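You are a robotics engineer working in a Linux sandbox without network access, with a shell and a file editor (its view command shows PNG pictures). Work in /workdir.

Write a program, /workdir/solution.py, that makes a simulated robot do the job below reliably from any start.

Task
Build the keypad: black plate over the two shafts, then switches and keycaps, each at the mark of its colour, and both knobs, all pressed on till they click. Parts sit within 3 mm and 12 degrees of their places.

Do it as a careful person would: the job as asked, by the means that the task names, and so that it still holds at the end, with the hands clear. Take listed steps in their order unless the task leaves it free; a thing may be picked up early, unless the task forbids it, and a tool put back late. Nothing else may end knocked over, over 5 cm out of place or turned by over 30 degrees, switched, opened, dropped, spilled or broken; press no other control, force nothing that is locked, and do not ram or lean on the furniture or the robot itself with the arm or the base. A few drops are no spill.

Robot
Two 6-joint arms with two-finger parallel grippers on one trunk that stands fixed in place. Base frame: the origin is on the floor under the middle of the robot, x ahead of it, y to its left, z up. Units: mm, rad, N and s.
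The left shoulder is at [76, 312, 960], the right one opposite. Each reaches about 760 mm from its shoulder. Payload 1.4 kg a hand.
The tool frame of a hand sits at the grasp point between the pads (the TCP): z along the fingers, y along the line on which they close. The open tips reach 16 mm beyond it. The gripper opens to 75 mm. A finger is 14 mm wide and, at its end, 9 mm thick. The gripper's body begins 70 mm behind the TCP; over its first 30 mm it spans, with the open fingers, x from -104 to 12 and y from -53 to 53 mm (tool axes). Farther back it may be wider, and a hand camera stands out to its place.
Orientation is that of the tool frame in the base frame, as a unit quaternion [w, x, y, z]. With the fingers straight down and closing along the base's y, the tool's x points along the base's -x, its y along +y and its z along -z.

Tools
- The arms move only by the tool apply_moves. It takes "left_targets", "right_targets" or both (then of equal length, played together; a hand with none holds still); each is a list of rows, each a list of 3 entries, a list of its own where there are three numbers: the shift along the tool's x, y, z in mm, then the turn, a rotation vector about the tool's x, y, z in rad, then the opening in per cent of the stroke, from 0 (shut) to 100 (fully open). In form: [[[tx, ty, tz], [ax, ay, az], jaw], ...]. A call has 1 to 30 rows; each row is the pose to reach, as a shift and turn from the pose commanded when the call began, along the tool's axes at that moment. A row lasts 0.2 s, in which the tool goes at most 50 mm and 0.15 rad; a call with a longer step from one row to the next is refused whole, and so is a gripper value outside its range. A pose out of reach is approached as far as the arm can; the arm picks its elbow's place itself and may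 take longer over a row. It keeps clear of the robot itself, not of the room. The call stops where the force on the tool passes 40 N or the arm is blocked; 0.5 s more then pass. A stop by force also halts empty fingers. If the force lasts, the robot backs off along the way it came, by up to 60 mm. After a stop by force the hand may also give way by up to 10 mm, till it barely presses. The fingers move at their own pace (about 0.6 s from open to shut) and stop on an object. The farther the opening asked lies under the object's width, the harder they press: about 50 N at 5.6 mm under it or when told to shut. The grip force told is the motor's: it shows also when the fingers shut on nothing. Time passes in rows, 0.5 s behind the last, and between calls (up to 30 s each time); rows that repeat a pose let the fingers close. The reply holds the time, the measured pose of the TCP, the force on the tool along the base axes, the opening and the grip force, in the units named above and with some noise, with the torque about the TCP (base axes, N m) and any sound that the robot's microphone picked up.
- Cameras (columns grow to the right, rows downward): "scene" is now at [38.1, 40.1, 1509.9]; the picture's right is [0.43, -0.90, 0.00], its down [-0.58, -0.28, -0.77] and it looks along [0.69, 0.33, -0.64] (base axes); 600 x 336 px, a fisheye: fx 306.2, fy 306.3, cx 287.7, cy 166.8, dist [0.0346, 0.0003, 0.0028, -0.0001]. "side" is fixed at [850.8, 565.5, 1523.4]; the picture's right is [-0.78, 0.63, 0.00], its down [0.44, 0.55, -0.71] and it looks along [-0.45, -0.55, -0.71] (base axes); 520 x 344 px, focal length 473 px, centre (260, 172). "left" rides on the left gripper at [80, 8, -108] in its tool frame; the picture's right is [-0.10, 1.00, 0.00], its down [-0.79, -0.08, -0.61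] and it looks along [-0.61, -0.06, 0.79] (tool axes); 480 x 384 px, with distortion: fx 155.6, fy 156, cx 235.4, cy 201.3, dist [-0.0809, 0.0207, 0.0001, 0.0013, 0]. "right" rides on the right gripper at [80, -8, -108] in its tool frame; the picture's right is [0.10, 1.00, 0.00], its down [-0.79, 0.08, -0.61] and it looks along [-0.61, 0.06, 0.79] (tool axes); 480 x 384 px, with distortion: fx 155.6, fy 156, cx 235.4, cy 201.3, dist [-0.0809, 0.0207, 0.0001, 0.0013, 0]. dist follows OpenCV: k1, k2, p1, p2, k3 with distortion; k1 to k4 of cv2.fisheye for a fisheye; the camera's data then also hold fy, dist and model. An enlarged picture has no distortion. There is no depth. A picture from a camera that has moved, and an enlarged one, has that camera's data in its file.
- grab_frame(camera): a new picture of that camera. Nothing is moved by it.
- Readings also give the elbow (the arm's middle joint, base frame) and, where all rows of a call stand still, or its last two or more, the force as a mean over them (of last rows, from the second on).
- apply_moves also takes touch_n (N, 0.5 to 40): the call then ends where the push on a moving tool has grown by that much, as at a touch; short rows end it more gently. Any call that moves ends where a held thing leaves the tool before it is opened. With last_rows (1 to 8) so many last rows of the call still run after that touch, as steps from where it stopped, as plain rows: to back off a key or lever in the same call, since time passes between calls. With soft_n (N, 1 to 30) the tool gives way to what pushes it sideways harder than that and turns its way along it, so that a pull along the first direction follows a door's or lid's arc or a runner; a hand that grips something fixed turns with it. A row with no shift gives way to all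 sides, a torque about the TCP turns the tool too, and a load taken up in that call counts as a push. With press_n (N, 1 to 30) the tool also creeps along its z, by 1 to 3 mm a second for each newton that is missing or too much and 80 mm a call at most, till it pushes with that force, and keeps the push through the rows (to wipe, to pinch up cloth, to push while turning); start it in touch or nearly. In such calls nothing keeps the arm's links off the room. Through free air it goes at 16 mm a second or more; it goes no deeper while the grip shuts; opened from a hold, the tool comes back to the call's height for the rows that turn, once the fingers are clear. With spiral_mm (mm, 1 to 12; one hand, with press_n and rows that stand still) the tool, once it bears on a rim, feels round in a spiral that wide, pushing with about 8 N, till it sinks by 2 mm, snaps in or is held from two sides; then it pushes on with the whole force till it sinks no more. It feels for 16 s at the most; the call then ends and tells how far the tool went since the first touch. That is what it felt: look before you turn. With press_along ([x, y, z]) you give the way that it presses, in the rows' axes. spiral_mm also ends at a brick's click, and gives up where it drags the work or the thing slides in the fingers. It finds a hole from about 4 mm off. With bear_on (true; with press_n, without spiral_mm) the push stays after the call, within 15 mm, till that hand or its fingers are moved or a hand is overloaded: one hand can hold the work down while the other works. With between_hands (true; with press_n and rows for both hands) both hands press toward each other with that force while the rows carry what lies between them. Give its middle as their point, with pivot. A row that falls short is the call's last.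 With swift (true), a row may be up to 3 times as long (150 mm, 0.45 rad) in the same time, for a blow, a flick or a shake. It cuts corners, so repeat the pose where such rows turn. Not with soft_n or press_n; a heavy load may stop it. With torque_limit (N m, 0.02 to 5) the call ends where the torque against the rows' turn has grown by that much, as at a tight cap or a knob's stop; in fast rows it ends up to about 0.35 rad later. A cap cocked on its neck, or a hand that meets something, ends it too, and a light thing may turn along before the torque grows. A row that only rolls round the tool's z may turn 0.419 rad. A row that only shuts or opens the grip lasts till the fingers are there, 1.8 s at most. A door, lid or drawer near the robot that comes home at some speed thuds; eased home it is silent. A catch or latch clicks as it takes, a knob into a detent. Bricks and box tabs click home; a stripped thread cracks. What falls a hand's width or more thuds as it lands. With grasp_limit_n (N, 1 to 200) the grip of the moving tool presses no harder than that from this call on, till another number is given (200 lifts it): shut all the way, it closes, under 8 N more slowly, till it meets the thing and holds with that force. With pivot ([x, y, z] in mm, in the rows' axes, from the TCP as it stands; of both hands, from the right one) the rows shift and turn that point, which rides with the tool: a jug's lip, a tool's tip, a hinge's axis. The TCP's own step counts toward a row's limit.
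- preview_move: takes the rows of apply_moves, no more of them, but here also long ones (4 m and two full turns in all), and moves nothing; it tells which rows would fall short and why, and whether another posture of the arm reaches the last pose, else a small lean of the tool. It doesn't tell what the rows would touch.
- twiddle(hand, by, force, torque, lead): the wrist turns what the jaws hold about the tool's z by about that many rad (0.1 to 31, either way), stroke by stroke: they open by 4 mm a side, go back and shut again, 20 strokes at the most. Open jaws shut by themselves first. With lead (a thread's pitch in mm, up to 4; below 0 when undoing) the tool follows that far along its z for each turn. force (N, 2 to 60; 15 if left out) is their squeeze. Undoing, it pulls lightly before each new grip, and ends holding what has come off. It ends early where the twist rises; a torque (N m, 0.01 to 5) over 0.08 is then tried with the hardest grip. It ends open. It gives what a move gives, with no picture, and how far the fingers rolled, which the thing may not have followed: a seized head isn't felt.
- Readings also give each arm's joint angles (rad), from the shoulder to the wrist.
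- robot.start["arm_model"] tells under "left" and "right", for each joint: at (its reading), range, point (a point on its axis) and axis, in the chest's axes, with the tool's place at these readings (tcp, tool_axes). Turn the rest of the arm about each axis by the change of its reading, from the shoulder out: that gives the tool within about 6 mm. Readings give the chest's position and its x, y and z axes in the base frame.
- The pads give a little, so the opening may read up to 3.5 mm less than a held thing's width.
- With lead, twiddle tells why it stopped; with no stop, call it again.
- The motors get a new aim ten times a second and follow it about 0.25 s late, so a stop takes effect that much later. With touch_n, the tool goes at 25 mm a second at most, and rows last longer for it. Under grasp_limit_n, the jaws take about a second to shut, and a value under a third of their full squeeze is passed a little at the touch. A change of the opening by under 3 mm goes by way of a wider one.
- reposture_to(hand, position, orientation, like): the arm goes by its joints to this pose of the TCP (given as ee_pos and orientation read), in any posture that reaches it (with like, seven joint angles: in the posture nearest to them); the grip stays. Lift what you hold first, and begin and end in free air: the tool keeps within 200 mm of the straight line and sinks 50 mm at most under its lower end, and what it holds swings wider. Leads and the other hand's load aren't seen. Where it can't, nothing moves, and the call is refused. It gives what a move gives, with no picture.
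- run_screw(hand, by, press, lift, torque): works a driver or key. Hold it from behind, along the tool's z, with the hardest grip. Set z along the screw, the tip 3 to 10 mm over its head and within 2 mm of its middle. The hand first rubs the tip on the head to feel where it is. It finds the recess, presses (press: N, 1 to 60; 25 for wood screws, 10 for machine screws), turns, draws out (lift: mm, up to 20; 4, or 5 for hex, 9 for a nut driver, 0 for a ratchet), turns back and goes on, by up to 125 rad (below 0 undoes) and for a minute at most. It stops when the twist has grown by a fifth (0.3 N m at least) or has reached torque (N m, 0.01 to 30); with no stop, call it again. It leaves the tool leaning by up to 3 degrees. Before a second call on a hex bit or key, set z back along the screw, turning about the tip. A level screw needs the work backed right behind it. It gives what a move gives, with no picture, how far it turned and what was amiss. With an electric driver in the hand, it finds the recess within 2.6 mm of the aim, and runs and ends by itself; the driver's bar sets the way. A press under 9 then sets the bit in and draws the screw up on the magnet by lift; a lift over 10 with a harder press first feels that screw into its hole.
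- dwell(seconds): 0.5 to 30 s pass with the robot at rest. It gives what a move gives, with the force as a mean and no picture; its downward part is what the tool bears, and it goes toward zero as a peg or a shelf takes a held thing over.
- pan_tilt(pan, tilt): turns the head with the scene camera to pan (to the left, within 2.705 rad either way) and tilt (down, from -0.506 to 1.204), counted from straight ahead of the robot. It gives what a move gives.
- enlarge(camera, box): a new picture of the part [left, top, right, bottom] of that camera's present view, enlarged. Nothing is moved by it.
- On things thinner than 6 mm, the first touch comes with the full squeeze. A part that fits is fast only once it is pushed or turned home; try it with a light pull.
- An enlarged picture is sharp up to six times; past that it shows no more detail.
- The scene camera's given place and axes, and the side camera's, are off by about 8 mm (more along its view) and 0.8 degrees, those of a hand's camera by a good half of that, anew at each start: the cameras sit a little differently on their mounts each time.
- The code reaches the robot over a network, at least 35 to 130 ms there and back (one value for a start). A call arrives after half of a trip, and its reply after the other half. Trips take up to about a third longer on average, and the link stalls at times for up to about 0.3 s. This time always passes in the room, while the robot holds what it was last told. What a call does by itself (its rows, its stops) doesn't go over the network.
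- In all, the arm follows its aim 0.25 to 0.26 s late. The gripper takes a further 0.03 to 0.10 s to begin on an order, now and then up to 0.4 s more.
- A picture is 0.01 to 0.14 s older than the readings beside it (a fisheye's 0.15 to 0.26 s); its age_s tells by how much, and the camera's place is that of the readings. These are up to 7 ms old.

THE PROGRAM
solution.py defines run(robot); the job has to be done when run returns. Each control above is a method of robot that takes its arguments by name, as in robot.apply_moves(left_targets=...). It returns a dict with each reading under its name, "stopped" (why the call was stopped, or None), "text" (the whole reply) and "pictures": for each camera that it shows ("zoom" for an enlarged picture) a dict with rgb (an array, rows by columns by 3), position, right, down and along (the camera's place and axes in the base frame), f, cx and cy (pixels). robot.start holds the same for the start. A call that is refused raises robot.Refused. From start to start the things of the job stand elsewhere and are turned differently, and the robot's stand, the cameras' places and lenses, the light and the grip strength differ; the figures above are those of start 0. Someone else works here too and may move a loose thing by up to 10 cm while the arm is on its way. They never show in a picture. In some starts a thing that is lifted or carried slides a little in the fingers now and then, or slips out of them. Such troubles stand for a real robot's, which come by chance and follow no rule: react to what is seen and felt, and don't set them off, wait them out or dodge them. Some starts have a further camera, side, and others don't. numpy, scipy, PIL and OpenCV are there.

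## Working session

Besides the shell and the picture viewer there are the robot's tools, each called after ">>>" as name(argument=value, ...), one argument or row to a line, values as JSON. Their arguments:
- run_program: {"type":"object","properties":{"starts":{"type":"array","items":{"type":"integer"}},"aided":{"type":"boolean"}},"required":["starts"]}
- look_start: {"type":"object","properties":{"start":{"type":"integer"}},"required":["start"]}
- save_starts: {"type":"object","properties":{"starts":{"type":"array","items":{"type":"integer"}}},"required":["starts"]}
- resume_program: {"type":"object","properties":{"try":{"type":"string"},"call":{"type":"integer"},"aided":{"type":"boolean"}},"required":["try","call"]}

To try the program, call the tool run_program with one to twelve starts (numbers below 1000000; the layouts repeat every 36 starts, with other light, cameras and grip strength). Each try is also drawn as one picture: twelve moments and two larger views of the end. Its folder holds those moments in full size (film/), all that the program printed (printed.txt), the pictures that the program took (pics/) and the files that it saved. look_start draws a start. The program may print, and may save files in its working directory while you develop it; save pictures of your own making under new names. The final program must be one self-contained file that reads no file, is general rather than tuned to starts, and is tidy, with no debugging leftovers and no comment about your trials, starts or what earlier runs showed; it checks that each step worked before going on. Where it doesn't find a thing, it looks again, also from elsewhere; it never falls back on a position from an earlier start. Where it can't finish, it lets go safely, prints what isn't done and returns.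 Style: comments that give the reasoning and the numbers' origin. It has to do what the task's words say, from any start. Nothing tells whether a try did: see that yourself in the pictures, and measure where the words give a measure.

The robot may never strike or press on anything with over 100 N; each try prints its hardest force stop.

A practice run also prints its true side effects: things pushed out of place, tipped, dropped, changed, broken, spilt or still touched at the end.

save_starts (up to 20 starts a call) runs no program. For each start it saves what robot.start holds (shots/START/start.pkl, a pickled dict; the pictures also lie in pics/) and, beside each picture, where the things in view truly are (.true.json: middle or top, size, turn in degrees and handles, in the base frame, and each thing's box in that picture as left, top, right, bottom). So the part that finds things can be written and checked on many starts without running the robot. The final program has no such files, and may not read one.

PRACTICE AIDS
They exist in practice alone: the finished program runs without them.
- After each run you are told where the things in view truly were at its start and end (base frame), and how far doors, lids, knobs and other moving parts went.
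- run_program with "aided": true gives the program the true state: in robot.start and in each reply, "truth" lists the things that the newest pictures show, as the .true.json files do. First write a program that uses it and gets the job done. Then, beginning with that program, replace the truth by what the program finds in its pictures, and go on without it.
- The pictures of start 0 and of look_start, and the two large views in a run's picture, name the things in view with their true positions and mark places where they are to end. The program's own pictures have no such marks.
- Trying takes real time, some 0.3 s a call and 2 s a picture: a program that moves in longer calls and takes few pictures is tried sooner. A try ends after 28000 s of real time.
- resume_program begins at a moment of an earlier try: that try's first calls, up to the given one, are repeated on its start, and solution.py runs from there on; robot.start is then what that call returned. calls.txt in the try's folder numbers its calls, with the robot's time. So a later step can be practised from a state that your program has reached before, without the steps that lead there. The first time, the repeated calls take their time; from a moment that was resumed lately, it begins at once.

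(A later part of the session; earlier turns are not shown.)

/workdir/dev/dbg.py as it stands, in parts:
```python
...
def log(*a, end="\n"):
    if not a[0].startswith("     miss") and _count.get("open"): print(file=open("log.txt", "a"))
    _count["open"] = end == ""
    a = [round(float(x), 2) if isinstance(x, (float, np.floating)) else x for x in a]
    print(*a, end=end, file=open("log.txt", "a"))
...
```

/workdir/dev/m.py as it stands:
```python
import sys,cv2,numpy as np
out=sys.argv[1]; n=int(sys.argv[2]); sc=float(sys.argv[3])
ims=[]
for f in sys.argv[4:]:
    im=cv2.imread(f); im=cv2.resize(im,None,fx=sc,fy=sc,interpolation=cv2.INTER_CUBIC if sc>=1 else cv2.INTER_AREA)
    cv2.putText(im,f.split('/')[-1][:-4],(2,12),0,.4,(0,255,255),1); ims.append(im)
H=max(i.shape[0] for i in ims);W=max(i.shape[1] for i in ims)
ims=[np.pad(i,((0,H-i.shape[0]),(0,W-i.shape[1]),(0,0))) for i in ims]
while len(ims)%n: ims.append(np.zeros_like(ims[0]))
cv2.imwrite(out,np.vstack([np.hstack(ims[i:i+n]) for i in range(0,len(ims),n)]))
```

```bash
cd /workdir && sed -n '504,548p;632,662p' runs/021_start34/log.txt | sed -e 's/  */ /g' -e 's/\[ /[/g' | cut -c1-170
```

```text
plan blue keycap left -10.0 1.98 seat 1.26 [42. 0. 14.5] [0. 0. 0.]
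 call left 2 at [372.88 428.71 858.8 ] F [-0.2 0.7 -1.3] 22.3 t=412.6 miss [1.34 0.87 0.44] [-0.02 -0.13 0.02]
 call left 22 at [213.01 132.48 859.94] F [3.2 -0.9 -0.6] 27.1 t=417.7 miss [1.53 0.92 1.55] [0.18 0.09 0.04]
 call left 2 at [211.57 130.91 850.54] F [0. 1.2 0.9] 27.1 t=418.7 miss [-0.1 -0.76 3.86] [0.6 -0.52 0.33]
spot blue keycap [208.09 126.77 762.56] [0.46 0.06 109.98] off [-2.19 -4.59 -1.38] [np.float64(0.8)] 151
 call left 6 at [209.09 128.51 801.7 ] F [0.6 0.5 1.7] 27.1 t=420.6 miss [-0.05 1.3 -1.71] [-0.31 -0.23 -0.37]
part blue keycap [207.7 127.2 763.96] [-0.01 0.12 21.14] moved [-0.02 0.52 0.58] [0.01 0.12 1.16] 0.61 152 
 take error [0.56 0.64 -19.68]
 call left 5 at [209.16 127.49 785.29] F [-0.2 -0.6 0.5] 27.1 t=422.4 miss [0.2 -0.21 0.29] [-0.17 -0.05 0.56]
 call left 5 at [208.73 127.56 780.08] F [-0.4 1.3 5.5] 27.0 t=423.9 miss [-0.17 -0.41 3.6 ] [0.03 0.22 0.09]
 call left 4 at [208.41 127.02 779.55] F [-1.8 2.4 9.3] 27.0 t=425.3 miss [-0.47 -0.91 8.12] [0.23 0.48 -0.02]
 call left 2 at [208. 127. 780.74] F [0.6 0.3 2.7] 27.0 t=426.3 miss [-0.4 0. 2.21] [-0.01 0.22 -0.26]
 felt 763.72 seen 762.56 bench 763.38
part blue keycap [207.96 126.34 763.83] [-0.04 -0.03 20.14] moved [0.02 -0.38 0.1 ] [-0.05 -0.02 0.16] 0.87 153 
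 take error [-1.07 0.48 1.56]
 call left 2 at [208.04 127.26 780.87] F [-0.6 1.9 2.4] 27.1 t=427.4 miss [-1.13 0.5 -0.96] [0.02 0.41 -0.11]
part blue keycap [207.62 126.6 763.85] [-0.02 0.01 20.03] moved [-0.21 -0.03 0.12] [-0.02 0.01 0.05] 0.89 154 
 take error [-0.93 0.4 1.24]
 call left 4 at [208.35 126.86 780.77] F [-0.5 1.5 2. ] 17.2 t=429.1 
held0 [-2.3 -0. 16.78] [-0. 169.58 0.03]
 call left 5 at [208.18 127.47 855.13] F [4.3 -1. -1.3] 17.2 t=430.8 miss [-0.14 0.59 -3.39] [-0.38 0.18 0.07]
 call left 21 at [376.66 394.86 861.21] F [-1.8 -0.6 -0.1] 17.2 t=435.7 miss [-0.8 -2.84 2.98] [-0.28 -0.45 -0.36]
 call left 2 at [378.26 397.02 851.45] F [-3.7 -0.5 -1.1] 17.2 t=436.7 miss [0.78 -0.64 0.98] [-0.43 0.1 0.29]
case [371.07 440.55 782.03] [-0.19 0.38 -81.54] 1.0 155 
 call left 4 at [380.07 399.86 832.64] F [-0.6 -1. 0.9] 17.2 t=438.2 miss [2.55 1.75 1.15] [-0.19 -0.01 0.21]
part blue keycap [379.44 399.47 815.63] [0.8 1.24 -81.98] moved [1.1 -0.61 -0.09] [0.04 1.24 -0.21] 0.74 156 
case [370.68 441.32 781.94] [-0.18 0.38 -81.4 ] 1.0 157 
 call left 4 at [376.9 402.05 825.27] F [0.6 -0.9 1. ] 17.2 t=439.9 miss [0.26 2.08 0.7 ] [0.02 0.4 0.23]
case [370.84 441.29 781.84] [-0.23 0.39 -81.4 ] 1.0 158 
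 MISS blue keycap [-1.86 -0.8 7.46] [-0.03 0.64 -0.14]
 call left 3 at [377.3 399.6 819.78] F [1.1 -0.3 1.4] 17.2 t=441.3 miss [0.57 -0.41 0.01] [-0.21 -0.48 0.03]
case [370.55 441.07 781.84] [-0.19 0.45 -81.42] 1.0 159 
 MISS blue keycap [0.54 -0.42 2.29] [0.08 -0.39 0.06]
 call left 6 at [378.11 399.89 813.44] F [0.3 -0.2 5.4] 17.2 t=443.2 miss [5.72 2.58 7.83] [-1.16 0.23 -0.07]
case [371.08 440.69 781.08] [-0.25 0.51 -81.48] 1.0 160 
 TOUCH blue keycap [0.13 0.21 0.94] [0.17 -0.21 0.06]
 call left 6 at [378.15 399.43 811.15] F [0.1 -1.4 10.4] 17.2 t=445.2 {'heard': 'snap'} miss [14.53 7.07 18.35] [-3.14 1.74 -0.31]
case [370.55 440.58 779.63] [-0.47 0.39 -81.42] 1.0 161 
 ON2 blue keycap [0.27 0.59 -0.16] [0.05 0.11 -0. ] True
 call left 4 at [378.49 400.12 813. ] F [-0.9 -1.2 3.2] 17.2 t=446.7 miss [1.3 0.96 3.11] [-0.12 0.15 0.02]
 call left 4 at [377.9 399.94 811.95] F [-1.4 -0.8 1.6] 22.0 t=448.3 
 call left 5 at [376.46 400.3 840.5 ] F [-0.5 0. -1.5] 22.0 t=449.9 miss [-1.42 0.41 -6.62] [0.59 -0.21 -0.14]
case [370.51 440.95 782.46] [-0.24 0.34 -81.36] 0.99 162 
part blue keycap [376.69 399.64 798.41] [-0.82 0.04 -81.29] moved [-0.26 -0.2 1.52] [-0.22 -0.55 0.07] 0.68 163 
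 CHECK blue keycap [-0.26 -0.2 1.52] [-0.22 -0.55 0.07] 0.68 False
 call left 5 at [381.37 364.34 836.38] F [0.8 -1.1 -0.9] 25.8 t=520.6 miss [-0.72 0.41 -3.92] [0.3 0.02 -0.2 ]
case [371.3 439.1 782.5] [-0.26 0.2 -81.6 ] 1.0 186 
part knob [381.84 364.62 787.48] [-0.79 -1.35 -81.55] moved [-0.77 -0.47 -0.04] [0.56 -1.4 0.04] 0.44 187 
 CHECK knob [-0.77 -0.47 -0.04] [0.56 -1.4 0.04] 0.44 False
 call left 3 at [381.58 363.99 873.64] F [-0.5 -0.4 -1.5] 25.8 t=522.3 miss [1. 0.44 0.14] [0.05 -0.09 0.05]
 call left 3 at [372.5 436.95 878.01] F [-0.6 -0.3 1.1] 75.1 t=523.5 miss [1.13 -2.25 4.8 ] [-0.65 -0.35 0.15]
case [370.61 441.35 782.66] [-0.03 0.38 -81.45] 1.0 188 
part red keycap [365.11 482.23 797.43] [1.47 0.23 -81.83] moved [0.69 0.58 0.09] [1.14 0.79 -0.38] 0.89 189 
 CHECK red keycap [0.69 0.58 0.09] [1.14 0.79 -0.38] 0.89 False
case [370.75 440.69 782.57] [-0.03 0.33 -81.49] 1.0 190 
part yellow keycap [368.8 454.27 797.4 ] [1.3 -0.26 -82.36] moved [0.23 0.02 0.28] [1.28 0.39 -0.87] 0.84 191 
 CHECK yellow keycap [0.23 0.02 0.28] [1.28 0.39 -0.87] 0.84 False
case [370.66 440.52 782.53] [-0.02 0.36 -81.54] 1.0 192 
part green keycap [372.75 425.36 794.91] [0.38 0.93 -81.6 ] moved [1.25 -0.22 -2.06] [-0.07 0.63 -0.06] 0.63 193 
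 CHECK green keycap [1.25 -0.22 -2.06] [-0.07 0.63 -0.06] 0.63 False
case [370.66 440.52 782.54] [-0.02 0.38 -81.53] 1.0 194 
part blue keycap [376.87 397.75 795.5 ] [0.77 0.77 -81.83] moved [1.16 -0.21 -1.35] [0.32 0.74 -0.3 ] 0.77 195 
 CHECK blue keycap [1.16 -0.21 -1.35] [0.32 0.74 -0.3 ] 0.77 True
case [370.67 440.53 782.57] [-0.02 0.36 -81.54] 1.0 196 
part knob [359.67 515.6 792.01] [-0. 0.49 -81.54] moved [0.09 0.12 4.12] [-0.06 0.1 -0. ] 1.0 197 
 CHECK knob [0.09 0.12 4.12] [-0.06 0.1 -0. ] 1.0 False
case [370.78 440.57 782.35] [-0.02 0.39 -81.55] 1.0 198 
part knob [381.56 364.69 785.27] [1.61 2.14 -81.53] moved [0.63 -0.5 -1.73] [0.08 2.2 0.01] 0.61 199 
 CHECK knob [0.63 -0.5 -1.73] [0.08 2.2 0.01] 0.61 False
 call left 3 at [376.65 402.82 876.33] F [-5.1 -2.8 -1.2] 75.1 t=527.2 miss [-0.14 1.99 -0.33] [-0.11 0.16 0.02]
 call left 2 at [377.81 402.47 856.98] F [1.1 0.1 1.8] 75.1 t=528.2 miss [1. 1.57 1.97] [0.1 0.25 -0.17]
case [370.71 439.91 782.22] [-0.2 0.17 -81.52] 1.0 200 
part blue keycap [377.06 396.87 795.85] [0.5 0.46 -81.71] moved [1.5 -0.13 -0.87] [0.31 0.62 -0.18] 0.77 201 
 CHECK blue keycap [1.5 -0.13 -0.87] [0.31 0.62 -0.18] 0.77 True
SETBACK the blue keycap does not sit in its place
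 call left 11 at [413.63 413.82 1052.12] F [-3.7 -2.6 -2.2] 75.1 t=531.7 miss [0.85 0.83 -0.06] [-0.13 -0.52 0.03]
```

```bash
cd /workdir && python3 dev/m.py dev/a.png 4 1 runs/021_start34/fit_163.jpg runs/021_start34/fit_189.jpg runs/021_start34/fit_191.jpg runs/021_start34/fit_193.jpg runs/021_start34/fit_195.jpg runs/021_start34/fit_197.jpg runs/021_start34/fit_199.jpg runs/021_start34/fit_201.jpg; cat dev/rp.py; cat dev/t25.py
```

```text
exec(open('/workdir/dev/lib.py').read())
def L(f):
    o=[];f=open(f,'rb')
    while 1:
        try:o.append(pickle.load(f))
        except EOFError:return o
def mk(m): return globals()[m[0]](*m[1])
def replay(run,pred):
    for d in L(f'/workdir/runs/{run}/views.pkl'):
        if pred(d):
            d['view']=View(dict(rgb=cv2.imdecode(d['jpg'],1)[...,::-1].copy(),f=d['f'],cx=d['cx'],cy=d['cy']),d['pose'])
            d['S']=mk(d['shape']); d['O']=[(mk(m),T) for m,T in d['others']]; d['run']=run
            d['open']=[m[1][0] for m,T in d['others'] if m[0]=='finger_shape'][0]; d['hand']=d['others'][0][1]
            yield d
def pv(T):
    v=to_vector(T); return f"{v[3:]} {v[:3]/DEG}"
exec(open('/workdir/dev/rp.py').read())
for run in ('019_start33','019_start34','019_start5','019_start6'):
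    chk=[]; lines=open(f'runs/{run}/log.txt').read().splitlines()
    for a,b in zip(lines,lines[1:]):
        if 'CHECK' in b and ('switch' in b or 'keycap' in b): chk.append(int(a.split()[-1]))
    for d in replay(run,lambda d:d['n'] in chk):
        v,O,g=d['view'],d['O'],d['guess']; col,kind=d['name'].split()
        if kind=='switch': O=O+[(d['S'],g)]; g=g@shift(z=17)
        T,sh=track(keycap_shape(col),g,[v],O,(0.02, 0.02, 0.02, 1, 1, 2), (5, 3, 1.5, 0.6))
        pts=carry(g,circle(1.5,2.5,8)); c=v.colours(v.pixels(pts)).mean(0)
        print(run[9:],d['name'],'%.2f'%sh,(inverse(g)@T)[:3,3].round(1),'paint',v.painted(pts,col),'pale',v.painted(pts,'pale'),'old',v.painted(carry(g,circle(3,5.8,8)),col),c.round())
```

View /workdir/dev/a.png

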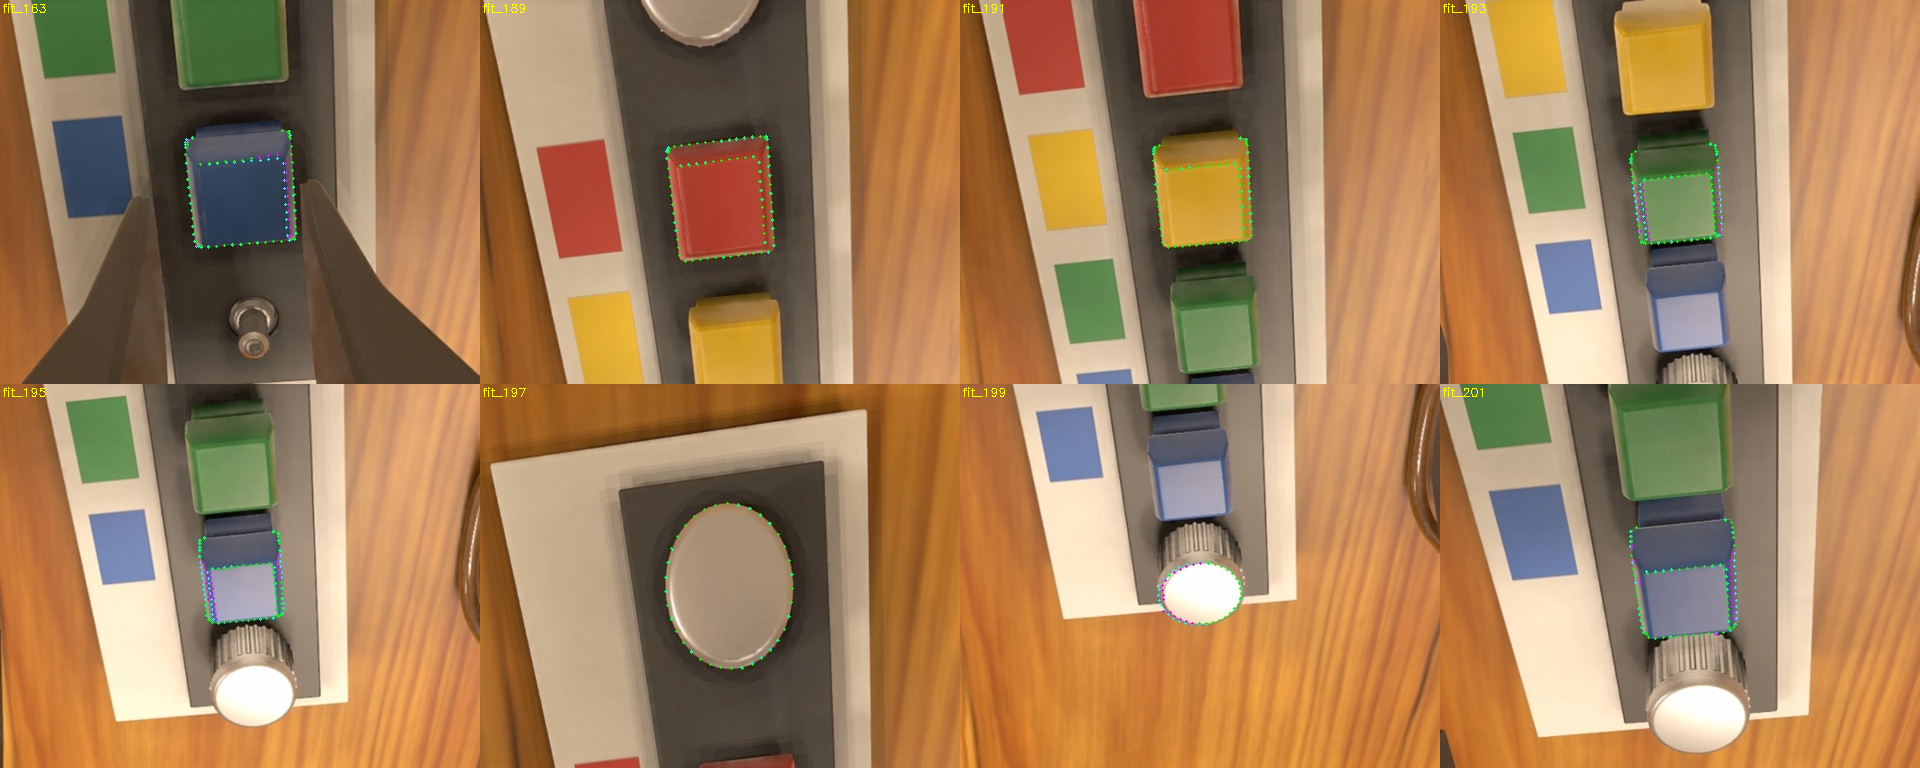

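```bash
cd /workdir && for s in 6 2 0; do echo == $s; grep -nE "SETBACK|^plan|HEARD" runs/021_start$s/log.txt | sed -e 's/  */ /g' | cut -c1-130; done
```

```text
== 6
42:plan plate left 15.0 0.52 seat 0.51 [0. 0. 0.] [0. 0. 0.]
113:plan red switch left 15.0 0.03 seat 0.01 [-42. 0. -2.5] [ 0. 0. 90.]
136:SETBACK the fingers do not get round the red switch
150:plan red switch left 15.0 0.03 seat 0.01 [-42. 0. -2.5] [ 0. 0. 90.]
232:plan yellow switch left 15.0 0.27 seat 0.26 [-14. 0. -2.5] [0. 0. 0.]
322:plan green switch left 15.0 0.03 seat 0.01 [14. 0. -2.5] [0. 0. 0.]
329:SETBACK the green switch was lost from sight
341:plan green switch left 15.0 0.03 seat 0.01 [14. 0. -2.5] [0. 0. 0.]
429:plan blue switch left 22.0 0.3 seat 0.15 [42. 0. -2.5] [0. 0. 0.]
651:SETBACK the blue switch does not go on
671:plan blue switch left 22.0 1.19 seat 1.04 [42. 0. -2.5] [ 0. 0. 90.]
723:plan red keycap left 15.0 1.07 seat 1.06 [-42. 0. 14.5] [0. 0. 0.]
765:plan yellow keycap left 15.0 0.82 seat 0.81 [-14. 0. 14.5] [0. 0. 0.]
837:plan relay green keycap right 14.96 0.01 0.6 direct 5.27
869:plan relay green keycap right 14.96 0.01 0.58 direct 5.28
906:plan green keycap left 15.0 0.57 seat 0.56 [14. 0. 14.5] [0. 0. 0.]
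913:plan green keycap left 15.0 0.57 seat 0.56 [14. 0. 14.5] [0. 0. 0.]
1044:SETBACK the green keycap does not go on
1061:plan green keycap left 15.0 2.07 seat 2.06 [14. 0. 14.5] [0. 0. 0.]
1121:plan blue keycap right -20.0 4.7 seat 3.22 [42. 0. 14.5] [0. 0. 0.]
1213:plan relay knob right 28.02 0.38 0.4 direct 5.38
1243:plan knob left 15.0 0.02 seat 0.01 [-76. 0. 5.] [ 0. 0. 30.]
1364:plan knob right 28.0 0.77 seat 0.39 [76. 0. 5.] [ 0. 0. 150.]
== 2
54:plan plate left 8.0 26.67 seat 0.27 [0. 0. 0.] [ 0. 0. 180.]
76:SETBACK the fingers do not get round the plate
93:plan plate left 0.0 27.41 seat 0.71 [0. 0. 0.] [0. 0. 0.]
116:SETBACK the fingers do not get round the plate
134:plan plate left 8.0 28.11 seat 0.27 [0. 0. 0.] [ 0. 0. 180.]
156:SETBACK the fingers do not get round the plate
173:plan plate left 0.0 29.59 seat 0.71 [0. 0. 0.] [0. 0. 0.]
196:SETBACK the fingers do not get round the plate
214:plan plate left 28.0 28.88 seat 0.63 [0. 0. 0.] [0. 0. 0.]
236:SETBACK the fingers do not get round the plate
258:plan plate left 8.0 29.28 seat 0.27 [0. 0. 0.] [ 0. 0. 180.]
280:SETBACK the fingers do not get round the plate
297:plan plate left -20.0 29.97 seat 2.01 [0. 0. 0.] [0. 0. 0.]
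319:SETBACK the fingers do not get round the plate
336:plan plate left 0.0 30.23 seat 0.71 [0. 0. 0.] [0. 0. 0.]
359:SETBACK the fingers do not get round the plate
377:plan plate left 28.0 31.55 seat 0.63 [0. 0. 0.] [0. 0. 0.]
399:SETBACK the fingers do not get round the plate
416:plan plate left 8.0 31.15 seat 0.27 [0. 0. 0.] [ 0. 0. 180.]
438:SETBACK the fingers do not get round the plate
== 0
42:plan plate left 15.0 2.06 seat 2.04 [0. 0. 5.] [10. 0. 0.]
95:plan red switch left 22.0 0.28 seat 0.15 [-42. 0. -2.5] [ 0. 0. 90.]
154:plan yellow switch left 22.0 1.18 seat 1.04 [-14. 0. -2.5] [ 0. 0. 90.]
217:plan green switch left 22.0 1.53 seat 1.39 [14. 0. -2.5] [ 0. 0. 90.]
251:plan blue switch left 28.0 1.65 seat 1.27 [42. 0. -2.5] [ 0. 0. 90.]
296:plan red keycap left 28.0 3.2 seat 2.83 [-42. 0. 14.5] [ 0. 0. 90.]
371:plan yellow keycap left -20.0 4.96 seat 3.49 [-14. 0. 14.5] [ 0. 0. 180.]
419:plan relay green keycap right 15.26 0.02 5.74 direct 11.7
449:plan relay green keycap right 15.26 0.02 5.61 direct 11.71
480:plan green keycap left 22.0 5.6 seat 5.45 [14. 0. 14.5] [ 0. 0. 90.]
544:plan blue keycap left 28.0 6.07 seat 5.37 [42. 0. 14.5] [ 0. 0. 90.]
581:SETBACK the left arm stopped: stopped in row 4 (left hand): the held thing left the tool; the commanded pose is now the measur
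588:plan blue keycap left 28.0 11.3 seat 6.88 [42. 0. 14.5] [ 0. 0. 90.]
592:plan blue keycap left 33.0 12.15 seat 8.82 [42. 0. 14.5] [ 0. 0. 90.]
599:SETBACK the blue keycap was lost from sight
606:plan blue keycap left 28.0 12.81 seat 6.88 [42. 0. 14.5] [ 0. 0. 90.]
610:plan blue keycap left 33.0 13.79 seat 8.82 [42. 0. 14.5] [ 0. 0. 90.]
617:SETBACK the blue keycap was lost from sight
624:plan blue keycap left 28.0 14.31 seat 6.88 [42. 0. 14.5] [ 0. 0. 90.]
633:SETBACK the blue keycap was lost from sight
640:plan relay blue keycap left 33.36 3.91 7.91 direct 15.83
645:plan blue keycap left 42.0 12.6 seat 8.5 [42. 0. 14.5] [0. 0. 0.]
650:plan relay blue keycap left 33.0 3.46 7.91 direct 16.63
657:SETBACK the blue keycap was lost from sight
664:plan knob left 22.0 0.37 seat 0.15 [-76. 0. 5.] [ 0. 0. 30.]
800:plan knob left 33.0 4.25 seat 2.31 [76. 0. 5.] [ 0. 0. 30.]
893:plan relay blue keycap left 33.37 5.14 7.91 direct 15.68
900:SETBACK the blue keycap was lost from sight
905:plan blue keycap left 28.0 15.51 seat 6.88 [42. 0. 14.5] [ 0. 0. 90.]
918:SETBACK the blue keycap was lost from sight
923:plan relay blue keycap left 33.42 6.56 7.91 direct 17.14
936:SETBACK the blue keycap was lost from sight
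941:plan blue keycap left 28.0 17.1 seat 6.88 [42. 0. 14.5] [ 0. 0. 90.]
950:SETBACK the blue keycap was lost from sight
955:plan relay blue keycap left 33.43 8.08 7.91 direct 18.6
968:SETBACK the blue keycap was lost from sight
```

```bash
cd /workdir && cat > dev/s.sh <<'E'
#!/bin/bash
# s.sh run 'sed range' [compact]
sed -n "$2" /workdir/runs/$1/log.txt | sed -e 's/np.float64//g' -e 's/  */ /g' -e 's/\[ /[/g' -e 's/ \]/]/g' -e 's/ call left/ L/' -e 's/ call right/ R/' -e 's/\(miss \[[^]]*\]\) \[[^]]*\]/\1/' | grep -vE "${3:-^$}" | cut -c1-${W:-140}
E
chmod +x dev/s.sh; dev/s.sh 021_start6 '113,136p;322,329p'; echo; dev/s.sh 021_start6 '429,560p' '^case|plate'
```

```text
plan red switch left 15.0 0.03 seat 0.01 [-42. 0. -2.5] [0. 0. 90.]
 L 3 at [507.08 72.08 857.35] F [-3.6 1.6 -0.9] 0.0 t=114.4 miss [0.05 1.25 0.4]
 L 24 at [558.47 199.64 862.59] F [-3.8 0.8 -0.4] 24.1 t=120.1 miss [0.76 -2.28 5.69]
 L 2 at [557.38 202.51 846.77] F [5.6 -0.9 0.5] 24.1 t=121.1 miss [-0.26 0.62 -4.13]
spot red switch [557.23 205.47 761.52] [-0.08 0.18 35.33] off [-2.14 2.4 0.91] [(0.96)] 33
 L 5 at [557.64 204.42 814.8] F [2.2 -1. 2.7] 24.1 t=122.9 miss [2.05 0.14 6.09]
part red switch [557.02 205.48 760.32] [0.26 -0.08 35.74] moved [-0.17 0.12 -1.2] [0.22 -0.15 0.41] 1.0 34 
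 take error [1.75 -1.22 -28.76]
 L 7 at [555.46 203.77 787.14] F [0.6 -0.3 1.2] 24.1 t=125.2 miss [0.1 -0.52 1.61]
part red switch [557.39 205.33 759.94] [0.08 0.03 35.22] moved [0.05 -0.21 -1.58] [0.09 0.01 -0.11] 1.0 35 
 take error [-0.28 0.27 -1.86]
 L 2 at [554.54 204.17 783.89] F [-1.1 -0.2 0.8] 24.1 t=126.4 miss [-1.18 -0. -1.31]
part red switch [557.22 205.32 760.12] [0.05 0.04 35.19] moved [-0.1 -0.12 -1.4] [0.06 0.02 -0.14] 1.0 36 
 take error [-0.85 0.99 1.27]
 L 2 at [555.54 203.56 783.44] F [-1.2 -0.4 -0.7] 24.1 t=127.6 miss [-0.01 -0.59 -2.]
part red switch [557.34 204.98 760.63] [0.03 0.14 35.33] moved [-0.19 -0.47 -0.89] [0.07 0.13 0.] 1.0 37 
 take error [0.12 0.38 2.37]
 L 2 at [555.24 203.76 783.34] F [-0.8 0.5 -0.1] 24.1 t=128.8 miss [-0.43 -0.04 -2.6]
part red switch [557.46 204.8 760.58] [0.08 0.01 35.31] moved [-0.2 -0.69 -0.94] [0.07 -0.02 -0.02] 1.0 38 
 take error [-0.23 0.54 2.22]
 L 2 at [555.83 203.95 783.21] F [-0.8 0.1 -0.1] 24.1 t=130.0 miss [0.06 0.35 -2.66]
part red switch [557.32 204.73 760.9] [0.03 0.15 35.21] moved [-0.35 -0.66 -0.62] [0.07 0.13 -0.12] 1.0 39 
 take error [0.3 0.22 2.56]
SETBACK the fingers do not get round the red switch
plan green switch left 15.0 0.03 seat 0.01 [14. 0. -2.5] [0. 0. 0.]
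 L 3 at [504.65 87.4 857.55] F [-2.8 1.8 -3.3] 19.1 t=257.0 miss [-0.69 0.53 0.6]
 L 27 at [395.12 192.46 858.12] F [2.2 -1. 0.7] 24.0 t=263.3 miss [2.11 -0.78 1.16]
 L 2 at [392.2 192.99 851.01] F [1.2 -1.5 0.8] 24.0 t=264.3 miss [-0.81 -0.27 0.83]
spot green switch [391.87 197.36 760.06] [0.01 0.55 49.25] off [-2.52 2.65 0.14] [(0.9)] 90
 L 6 at [392.64 196.19 810.5] F [-0.6 0.2 1.8] 24.0 t=266.4 miss [2.11 0.42 3.32]
part green switch [391.89 197.11 759.76] [-0. -0.01 49.67] moved [-0.17 -0.18 -0.3] [-0. -0.01 0.42] 0.01 91 
SETBACK the green switch was lost from sight

plan blue switch left 22.0 0.3 seat 0.15 [42. 0. -2.5] [0. 0. 0.]
 L 2 at [512.15 55.38 859.27] F [-5.1 2.2 -0.6] 0.0 t=348.7 miss [0.8 0.64 2.39]
 L 30 at [353.46 228.07 854.28] F [2.1 -0.2 0.1] 24.1 t=355.9 miss [-1.53 -1.2 -2.7]
 L 2 at [355.48 229.81 852.97] F [0.3 -0.6 -0.1] 24.1 t=356.9 miss [0.45 0.51 1.3]
spot blue switch [353.79 235.02 760.72] [0.49 -0.02 67.11] off [-2.62 2.92 -0.48] [(0.99)] 118
 L 6 at [354.55 231.71 810.21] F [0.3 0.2 0.6] 24.1 t=359.0 miss [1.92 -0.5 2.09]
part blue switch [353.77 234.97 760.31] [0.12 0.37 67.12] moved [-0.05 -0. -0.41] [0.29 0.22 0.01] 1.0 119 
 take error [0.41 -1.19 -24.64]
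 L 6 at [354.25 232.11 785.42] F [3.6 -1.7 -0.7] 24.1 t=361.1 miss [1.66 -0.03 -0.33]
part blue switch [353.74 234.82 760.2] [0.03 0.35 66.85] moved [-0.2 -0.03 -0.52] [0.2 0.26 -0.25] 0.97 120 
 take error [1.05 -0.35 0.2]
 L 4 at [353.92 233.18 784.64] F [-1.9 0.4 0.5] 14.2 t=362.9 
held0 [7.91 0.01 23.17] [0.02 -157.77 0.11]
 L 5 at [352.05 234.67 853.17] F [0.1 -0.8 -1.1] 14.2 t=365.0 miss [-1.84 1.52 -3.91]
 L 30 at [518.69 31.24 863.09] F [-5.2 2.6 -0.3] 14.2 t=371.9 miss [3.62 1.53 6.31]
 L 1 at [518.79 31.24 863.19] F [-5.1 3. -0.3] 14.2 t=372.8 miss [3.72 1.53 6.41]
 L 2 at [514.81 30.28 841.88] F [0.4 0.6 0.6] 14.2 t=373.8 miss [-0.24 0.46 -0.79]
 L 4 at [514.76 29.21 824.19] F [8.7 -4.1 0.] 14.2 t=375.5 miss [-0.06 0.19 -0.48]
part blue switch [514.88 26.2 800.01] [0.63 1.02 -82.03] moved [1.53 -0.2 0.25] [0.09 1.14 -0.38] 0.89 122 
 L 3 at [512.2 30.79 811.89] F [5.6 -2.1 0.5] 14.2 t=377.2 miss [-2.77 1.03 -6.5]
 MISS blue switch [0.91 -3.95 1.06] [-0.25 0.6 -0.55]
 L 3 at [515.12 30.01 814.34] F [3.9 -2.1 0.] 14.2 t=378.7 miss [-0.56 -1.19 0.54]
 MISS blue switch [3.46 -1.48 3.47] [0.37 -0.27 -0.27]
 L 3 at [517.05 33.8 817.53] F [-2.1 0.7 -0.1] 14.2 t=380.2 miss [0.88 1.29 -0.73]
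 MISS blue switch [0.05 1.2 6.88] [0.24 -0.34 0.17]
 L 3 at [516.96 33.61 818.71] F [-3. 0.1 0.2] 14.2 t=381.7 miss [0.78 1.28 4.96]
 MISS blue switch [-0.06 1.17 8.53] [0.01 -0.2 0.24]
 L 11 at [517.44 32.63 808.43] F [-4.9 2.1 5.] 14.2 t=384.8 miss [6.94 -3.34 18.23]
 TOUCH blue switch [1.21 2.5 6.03] [0.36 -0.59 0.15]
 L 6 at [516.88 31.74 808.6] F [3.3 -0.2 5.8] 14.2 t=386.9 miss [10.92 -5.59 18.63]
 TOUCH blue switch [1.26 2.58 6.] [1.01 -1.06 0.13]
 L 6 at [516.1 32.04 808.47] F [-1.1 0.3 4.6] 14.2 t=389.1 miss [14.78 -6.69 18.73]
 TOUCH blue switch [1.04 2.55 6.03] [1.86 -1.7 0.11]
 L 6 at [515.23 31.83 808.63] F [4.3 -1.2 4.] 14.2 t=391.2 miss [18.53 -7.95 19.03]
 TOUCH blue switch [1.04 2.36 5.95] [2.37 -2.08 0.1]
 L 6 at [513.89 32.38 822.29] F [-11.8 6.1 -1.1] 14.2 t=393.3 miss [-0.08 1.91 -1.75]
part blue switch [514.52 29.01 798.83] [-0.57 0.14 -81.7] moved [1.44 0.3 0.91] [-0.06 1.07 -0.57] 0.93 132 
 L 3 at [512.85 33.48 813.1] F [0.4 0.6 -0.2] 14.2 t=395.0 miss [-1.69 2.8 -5.08]
 MISS blue switch [-1.94 -1.32 2.53] [-0.52 0.03 0.13]
 L 2 at [513.88 32.4 813.63] F [-3.1 1.3 -1.1] 14.2 t=396.4 miss [-0.43 1.87 -0.21]
 MISS blue switch [-0.74 0.06 2.9] [-0.07 -0. 0.07]
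 L 9 at [517.1 30.42 808.81] F [-6.9 4.8 1.9] 14.2 t=399.1 miss [8.86 -4.23 18.31]
 TOUCH blue switch [2.89 2.58 5.99] [0.73 -0.17 -0.02]
 L 7 at [516.44 30.11 808.9] F [3.5 -1.9 4.] 14.2 t=401.4 miss [12.66 -8.27 18.72]
 TOUCH blue switch [2.97 2.54 5.96] [1.66 -0.87 -0.01]
 L 7 at [515.76 30.9 809.1] F [3.7 -2.6 3.] 14.2 t=403.7 miss [16.4 -11.32 19.14]
 TOUCH blue switch [2.75 2.39 5.93] [2.42 -1.4 -0.13]
 L 7 at [515.37 32.08 808.88] F [3.8 -1.6 3.4] 14.2 t=406.0 miss [20.28 -13.76 19.15]
 TOUCH blue switch [2.68 2.05 5.92] [3.29 -2.02 -0.33]
 L 7 at [516.17 30.58 828.37] F [-3.6 1.2 -0.7] 14.2 t=408.3 miss [1.27 -1.71 4.1]
part blue switch [516.73 27.47 803.94] [0.61 -0.67 -80.98] moved [1.14 -0.25 -0.06] [0.1 1.24 -0.43] 0.97 140 
 L 4 at [516.2 31.98 819.3] F [3.7 -2. 1.] 14.2 t=410.3 miss [1.46 2.48 1.71]
 MISS blue switch [0.07 0.81 8.96] [0.31 0.26 0.17]
 L 3 at [515.1 30.21 812.63] F [1.1 -1.4 1.] 14.2 t=411.8 miss [-0.11 0.25 -0.91]
 MISS blue switch [1.38 -0.25 2.4] [-0.01 -0.06 -0.13]
 L 3 at [513.67 31.81 813.15] F [-3.3 1.4 0.1] 14.2 t=413.3 miss [-1.48 1.34 -4.89]
 MISS blue switch [0.07 -1.92 2.78] [-0.36 0.22 -0.15]
 L 2 at [516.09 31. 814.76] F [9.6 -4.7 -0.8] 14.2 t=414.6 miss [0.65 -0.39 1.34]
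 MISS blue switch [1.19 0.01 3.72] [-0.04 0.02 -0.18]
 L 10 at [516.26 31.35 808.7] F [1.7 -0.4 4.1] 14.2 t=417.5 miss [6.26 -2.92 18.3]
 TOUCH blue switch [1.51 0.83 5.86] [0.23 -0.77 0.03]
 L 5 at [516.27 31.72 808.56] F [2.3 -1. 6.3] 14.2 t=419.4 miss [8.51 -5.47 18.31]
 TOUCH blue switch [1.34 0.89 5.81] [0.58 -1.21 0.]
 L 5 at [515.68 32.01 808.47] F [3.5 -1.8 5.2] 14.2 t=421.2 miss [10.33 -7.83 18.42]
 TOUCH blue switch [1.44 1.01 5.79] [1.11 -1.73 -0.08]
 L 5 at [515.29 32.69 808.73] F [8.4 -4.5 5.8] 14.2 t=423.1 miss [12.52 -9.84 18.83]
 TOUCH blue switch [1.36 0.93 5.78] [1.61 -2.3 -0.31]
 L 6 at [513.54 35.11 820.77] F [-4.3 1.8 -0.7] 14.2 t=425.2 miss [-1.81 2.3 -3.06]
part blue switch [513.54 31.62 796.56] [-0.47 0.18 -81.01] moved [1.37 -0.32 0.15] [0.09 1.34 -0.29] 0.85 150 
 L 2 at [516.66 34.02 821.35] F [-4.1 2.2 -0.9] 14.2 t=426.7 miss [1.61 0.45 3.49]
 MISS blue switch [0.41 2.11 11.33] [0.32 -0.09 0.11]
 L 4 at [516.01 35.24 811.52] F [5.5 -1.9 1.1] 14.2 t=428.4 miss [1.16 2.21 -1.72]
 MISS blue switch [-0.81 1.02 1.08] [0.22 0.04 0.15]
 L 3 at [514.84 34.45 815.97] F [-3. 2.1 -0.9] 14.2 t=429.9 miss [0.2 2.25 -2.02]
```

```bash
cd /workdir && ls -lt dev | head -70; ls runs; for f in dev/x[1-6].py; do echo "== $f"; head -c 900 $f; done
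```

```text
total 83136
-rwxr-xr-x 1 agent agent      281 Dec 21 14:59 s.sh
-rw-r--r-- 1 agent agent  1861672 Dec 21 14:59 a.png
-rw-r--r-- 1 agent agent     1583 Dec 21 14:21 t19.py
-rw-r--r-- 1 agent agent      836 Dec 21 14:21 t25.py
-rw-r--r-- 1 agent agent     1284 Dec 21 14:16 t24.py
-rw-r--r-- 1 agent agent     2525 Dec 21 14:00 x6.py
-rw-r--r-- 1 agent agent      662 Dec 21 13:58 t23.py
-rw-r--r-- 1 agent agent      739 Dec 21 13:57 t22.py
-rw-r--r-- 1 agent agent      695 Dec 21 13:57 rp.py
-rw-r--r-- 1 agent agent     3124 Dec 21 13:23 dbg.py
-rw-r--r-- 1 agent agent     1376 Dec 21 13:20 t21.py
-rw-r--r-- 1 agent agent     1148 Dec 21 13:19 t20.py
-rwxr-xr-x 1 agent agent      262 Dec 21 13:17 lg.sh
-rw-r--r-- 1 agent agent      557 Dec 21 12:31 ed.py
-rw-r--r-- 1 agent agent     1859 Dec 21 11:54 t18.py
-rw-r--r-- 1 agent agent 76322708 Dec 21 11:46 mosaics.pkl
-rw-r--r-- 1 agent agent     1202 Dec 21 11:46 t17.py
-rw-r--r-- 1 agent agent      377 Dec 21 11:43 x5.py
-rw-r--r-- 1 agent agent      588 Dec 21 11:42 t16.py
-rw-r--r-- 1 agent agent     1191 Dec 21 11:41 t15.py
-rw-r--r-- 1 agent agent      981 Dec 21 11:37 t14.py
-rw-r--r-- 1 agent agent     1656 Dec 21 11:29 x4.py
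-rw-r--r-- 1 agent agent     6612 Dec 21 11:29 x1.py
-rw-r--r-- 1 agent agent     1441 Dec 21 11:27 t13.py
-rw-r--r-- 1 agent agent     1974 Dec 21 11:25 t12.py
-rw-r--r-- 1 agent agent     2042 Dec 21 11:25 t11.pkl
-rw-r--r-- 1 agent agent     1401 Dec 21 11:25 t11.py
-rw-r--r-- 1 agent agent      563 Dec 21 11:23 plot.py
-rw-r--r-- 1 agent agent      840 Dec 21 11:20 x3.py
-rw-r--r-- 1 agent agent     2851 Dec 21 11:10 x2.py
-rw-r--r-- 1 agent agent   928641 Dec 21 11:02 b.png
-rw-r--r-- 1 agent agent      938 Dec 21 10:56 t10.py
-rw-r--r-- 1 agent agent     3004 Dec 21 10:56 lib.py
-rw-r--r-- 1 agent agent      508 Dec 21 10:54 build.py
-rw-r--r-- 1 agent agent      649 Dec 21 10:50 t9.py
-rw-r--r-- 1 agent agent      973 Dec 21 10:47 t8.py
-rw-r--r-- 1 agent agent     1418 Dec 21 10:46 t7.py
-rw-r--r-- 1 agent agent     1330 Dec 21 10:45 t6.py
-rw-r--r-- 1 agent agent     1373 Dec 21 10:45 t5.py
-rw-r--r-- 1 agent agent     1073 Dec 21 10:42 t4.py
-rw-r--r-- 1 agent agent     4145 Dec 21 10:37 base2.py
-rw-r--r-- 1 agent agent     2845 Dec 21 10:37 base.py
-rw-r--r-- 1 agent agent     3168 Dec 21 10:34 t3.py
-rw-r--r-- 1 agent agent    44002 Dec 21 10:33 poses.pkl
-rw-r--r-- 1 agent agent     4156 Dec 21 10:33 t2.py
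-rw-r--r-- 1 agent agent      264 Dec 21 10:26 t1.py
-rw-r--r-- 1 agent agent     1051 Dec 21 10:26 util.py
-rw-r--r-- 1 agent agent     3307 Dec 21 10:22 kin.py
-rw-r--r-- 1 agent agent      582 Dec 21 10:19 m.py
-rw-r--r-- 1 agent agent  2776289 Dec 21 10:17 m_scene.png
-rw-r--r-- 1 agent agent  2984834 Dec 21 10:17 m_side.png
-rw-r--r-- 1 agent agent      448 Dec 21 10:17 mont.py
-rw-r--r-- 1 agent agent      766 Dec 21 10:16 tab.py
002_start1
004_start0
005_start3
006_start17
006_start3
006_start33
007_start3
008_start3
009_start3
010_start3
011_start3
012_start3
013_start3
014_start13
014_start2
015_start115
015_start153
015_start190
015_start230
015_start271
015_start311
015_start349
015_start36
015_start389
015_start431
015_start456
015_start74
016_start3
017_start3
018_start33
018_start34
018_start4
018_start5
018_start6
018_start7
019_start33
019_start34
019_start5
019_start6
020_start5
021_start0
021_start2
021_start34
021_start6
== dev/x1.py
def tq(robot, name, k=0):
    t = [t for t in robot.start["truth"] if t["name"] == name][k]
    return upright([*t["centre"][:2], t["foot_top_z"][0]], t["yaw"] * DEG)

def around(shape, pose, margin):
    c = shape.corners
    return carry(pose, box_corners(c.min(0) - margin, c.max(0) + margin))

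def travel(arm, goal, height=850, jaw=None):
    start = arm.pose
    a = shift(z=max(0, height - start[2, 3])) @ start
    b = shift(z=max(0, height - goal[2, 3])) @ goal
    poses = arm.swing(start, a) + arm.swing(a, b) + [b]
    arm.follow(poses, jaw)
    arm.line(goal, 15)

def settle(arm, goal, tol=(.6, 1.2), tries=4):
    for _ in range(tries):
        e = arm.pose[:3, 3] - goal[:3, 3]
        if np.hypot(e[0], e[1]) < tol[0] and abs(e[2]) < tol[1]: break
        arm.line(goal, 10)
    log("settled", arm.pose[:3, 3] - goal[:3, 3], to_vector(inverse(goal) @ arm.pose)[:3] / DEG)

def cal_mou== dev/x2.py
def lift(arm, h):
    G = shift(z=h) @ arm.pose
    for _ in range(4):
        arm.line(shift(z=G[2, 3] - arm.pose[2, 3]) @ arm.pose, 15)
        if arm.pose[2, 3] > G[2, 3] - 6: break

def run(robot):
    L, case, a = start_up(robot)
    PS = sh = plate_shape(); b = a - np.pi / 2
    held = pick(L, sh, tq(robot, "black switch plate"), b, 10 * DEG, -1.5, 36, np.pi)
    case, G = hover(L, sh, held, case, np.eye(4), 20, period=np.pi, heading=b)
    L.line(shift(z=8) @ G, 3)
    press(L, 10, 3, spiral_mm=3)
    case = state(L, sh, held, case, np.eye(4))
    L.grip(50); lift(L, 25)
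    O = [(PS, np.eye(4))]
    for k, c, hd, low, err in ((3, "blue", -50, 10, (0, 0)), (2, "green", -50, 10, (1.5, 0)), (0, "red", 0, 10, (0, -1.5))):
        sh = switch_shape(c); seat = shift(SOCKET_X[k], 0, -3)
        held = pick(L, sh, tq(robot, c + " key switch"), hd * DEG, 10 * DEG, low, 16, paint=c)
      == dev/x3.py
def run(robot):
    L = Arm(robot, "left"); R = Arm(robot, "right")
    travel(R, hand_pose([200, -530, 1050], -60 * DEG, 10 * DEG))
    travel(L, hand_pose([450, 100, 850], 0, 15 * DEG))
    q = L.solve(L.read)[0]; D = []
    def step(dq, rows=1):
        nonlocal q
        s = to_vector(inverse(L.forward(q)) @ L.forward(q + dq)); q = q + dq
        r = L.note(robot.apply_moves(left_targets=[[s[3:].tolist(), s[:3].tolist(), 100]] * rows))
        D.append((r["clock"], q.copy(), L.solve(L.read)[0], r["left_joint angles"], r["left_ee_pos"], r["left_wrist_force"]))
    for k in range(6): step(np.zeros(6))
    for j in range(6):
        d = np.eye(6)[j] * (.002 if j < 3 else .004)
        for sg, n in ((1, 9), (0, 3), (-1, 14), (0, 3), (1, 9)):
            for k in range(n): step(sg * d)
    pickle.dump(D, open("steps.pkl", "wb"))
== dev/x4.py
def lift(arm, h):
    G = shift(z=h) @ arm.pose
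    for _ in range(4):
        arm.line(shift(z=G[2, 3] - arm.pose[2, 3]) @ arm.pose, 15)
        if arm.pose[2, 3] > G[2, 3] - 6: break
CM = case_shape(COLOURS, marks_only=True)
def see_case(arm, case):
    v = arm.look(around(CS, case, 10)); o = [arm.fingers()]
    T, q = track(CM, case, [v], o, [.02, .02, .03, 6, 6, 4], (10, 6, 3))
    T, q = track(CS, T, [v], o, [.02, .02, .03, 6, 6, 4], (2.5, 1.2, .6)); log("case", q, sketch(v, CS, T, o)); return T
def tips(arm, case, tag):
    T = inverse(case) @ arm.pose
    log("TIPS", tag, carry(T, [(TIP_FRONT, 0, TIP_Z), (TIP_BACK, 0, TIP_Z)]).ravel(), "w", arm.opening)
def run(robot):
    L, case, a = start_up(robot)
    for jaw, t in ((0, -10), (0, 0), (0, 15), (0, 30), (0, 42), (20, 15), (20, 0)):
        P = lambda low: grasp_pose(upright(carry(case, (0, 16, 0)), 0), a, t * DEG, low)
        t== dev/x5.py
def run(robot):
    for h in ("left", "right"):
        arm = Arm(robot, h); s = arm.side
        P = hand_pose([135, 580 * s, 1050], 75 * s * DEG, 5 * DEG)
        arm.follow(arm.swing(arm.pose, P) + [P])
    r = robot.pan_tilt(pan=0.0, tilt=1.1)
    for y in (40, 165):
        for x in (48, 208, 368):
            robot.enlarge(camera="scene", box=[x, y, x + 160, y + 120])
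== dev/x6.py
def run(robot):
    L = Arm(robot, "left"); R = Arm(robot, "right")
    P = hand_pose([135, -580, 1050], -75 * DEG, 5 * DEG); R.follow(R.swing(R.pose, P) + [P])
    rng = np.random.default_rng(1)
    out = []
    def raw(cmd, poses):
        L.note(robot.apply_moves(left_targets=[[s[3:].tolist(), s[:3].tolist(), 100] for s in (to_vector(inverse(cmd) @ p) for p in poses)]))
        return poses[-1]
    def err(G): return (L.read[:3, 3] - G[:3, 3]).copy()
    def ln(G, pace): raw(L.read, [*straight(L.read, G, pace), G])
    for reach, tilt in ((320, 10), (430, 15), (520, 22), (600, 38)):
        C = hand_pose([60 + reach, 300, 900], 0, tilt * DEG)
        L.follow(L.swing(L.pose, C) + [C])
        for rep in range(5):
            for name in "ABCDE":
                G = shift(*rng.uniform(-5, 5, 2), 0) @ C
                ln(shift(*rng.uniform(-15, 15, 2), 32) @ G, 20); ln(shift(z=14) @ G,
```

```bash
cd /workdir && head -c 1500 runs/021_start6/calls.txt; echo; sed -n 300,303p runs/021_start6/calls.txt | cut -c1-600; head -c 1500 runs/021_start6/texts.txt; ls runs/021_start6 | grep -v fit_
```

```text
1 1.8 s apply_moves
2 6.8 s apply_moves
3 8.5 s apply_moves
4 13.2 s apply_moves
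5 14.4 s pan_tilt
6 14.5 s enlarge
7 14.6 s enlarge
8 14.7 s enlarge
9 14.8 s enlarge
10 14.9 s enlarge
11 15.0 s enlarge
12 23.6 s apply_moves
13 26.0 s apply_moves
14 26.1 s enlarge
15 26.2 s enlarge
16 28.4 s apply_moves
17 29.4 s apply_moves
18 29.5 s enlarge
19 30.9 s apply_moves
20 34.6 s apply_moves
21 34.7 s enlarge
22 41.0 s apply_moves
23 42.0 s apply_moves
24 42.1 s enlarge
25 47.3 s apply_moves
26 48.3 s apply_moves
27 48.4 s enlarge
28 52.0 s apply_moves
29 53.0 s apply_moves
30 53.1 s enlarge
31 62.1 s apply_moves
32 63.2 s apply_moves
33 63.2 s enlarge
34 65.3 s apply_moves
35 65.4 s enlarge
36 67.6 s apply_moves
37 67.7 s enlarge
38 69.4 s apply_moves
39 71.0 s apply_moves
40 72.9 s apply_moves
41 73.9 s apply_moves
42 74.0 s enlarge
43 75.5 s apply_moves
44 75.6 s enlarge
45 75.9 s enlarge
46 77.6 s apply_moves
47 77.7 s enlarge
48 79.1 s apply_moves
49 79.2 s enlarge
50 80.7 s apply_moves
51 80.8 s enlarge
52 82.0 s apply_moves
53 82.1 s enlarge
54 85.3 s apply_moves
55 85.4 s enlarge
56 85.6 s enlarge
57 87.5 s apply_moves
58 87.6 s enlarge
59 89.0 s apply_moves
60 89.0 s enlarge
61 90.2 s apply_moves
62 90.3 s enlarge
63 91.6 s apply_moves
64 91.8 s enlarge
65 92.2 s enlarge
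66 93.7 s apply_moves
67 93.8 s enlarge
68 95.2 s apply_moves
69 95.2 s enlarge
70 97.6 s apply_moves
71 97.6 s enlarge
72 99.2 s apply_moves
73 100.8 s apply_moves
74 102.3 s apply_moves
75 102.4 s enlarg
300 375.6 s enlarge
301 375.8 s enlarge
302 377.2 s apply_moves
303 377.3 s enlarge
clock: 1.8
left_ee_pos: [331.8, 124.0, 1045.5]
left_orientation: [0.058, 0.0, 0.998, -0.035]
left_wrist_force: [-1.9, 1.0, -2.1]
left_wrist_torque: [-0.05, -0.02, 0.02]
left_grip_width: 75.0
left_finger_force: 0.0
left_joint angles: [0.506, 0.257, 0.0, 1.258, 1.489, 1.567, 0.508]
left_elbow: [134.2, 257.8, 1217.0]
right_ee_pos: [294.9, -157.6, 981.4]
right_orientation: [0.003, 0.0, 1.0, 0.004]
right_wrist_force: [0.1, 0.0, -0.5]
right_wrist_torque: [0.03, -0.02, 0.01]
right_grip_width: 74.9
right_finger_force: 0.1
right_joint angles: [0.469, 0.148, 0.0, 1.66, 1.326, 1.566, 0.469]
right_elbow: [109.6, -275.3, 1219.0]
left joints allow a turn about the tool's z of: [2.618, -1.571]
chest position: [0.1, 0.1, 959.9]
chest axes: [[1.0, 0.0, 0.0], [0.0, 1.0, 0.0], [0.0, 0.0, 1.0]]
head pan, tilt: [-0.01, 1.201] 

clock: 6.8
left_ee_pos: [139.0, 589.6, 1049.7]
left_orientation: [0.052, -0.606, 0.793, 0.041]
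left_wrist_force: [-0.1, -3.0, -3.7]
left_wrist_torque: [0.03, -0.02, -0.02]
left_grip_width: 75.0
left_finger_force: 0.0
left_joint angles: [-1.304, 0.194, 0.0, 1.316, 1.497, 1.573, 0.0]
left_elbow: [79.0, 368.8, 1218.9]
right_ee_pos: [294.9, -157.5, 981.4]
right_orientation: [0.003, 0.0, 1.0, 0.004]
right_wrist_force: [-0.1, -0.7, 0.0]
right_wrist_torque: [0.01, -0.02, 0.0]
right_grip_width: 74.9
right_finger_force: 0.1
right_joint angles: [0.469, 0.148, 0.0, 1.66, 1.326, 1.566, 0.469]
right_elbow: [109.6, -275.3, 1219.0]
left joints allow a turn about the tool's z of: [2.094, calls.txt
film
film.png
log.txt
pics
press.pkl
printed.txt
solution.py
texts.txt
views.pkl
```

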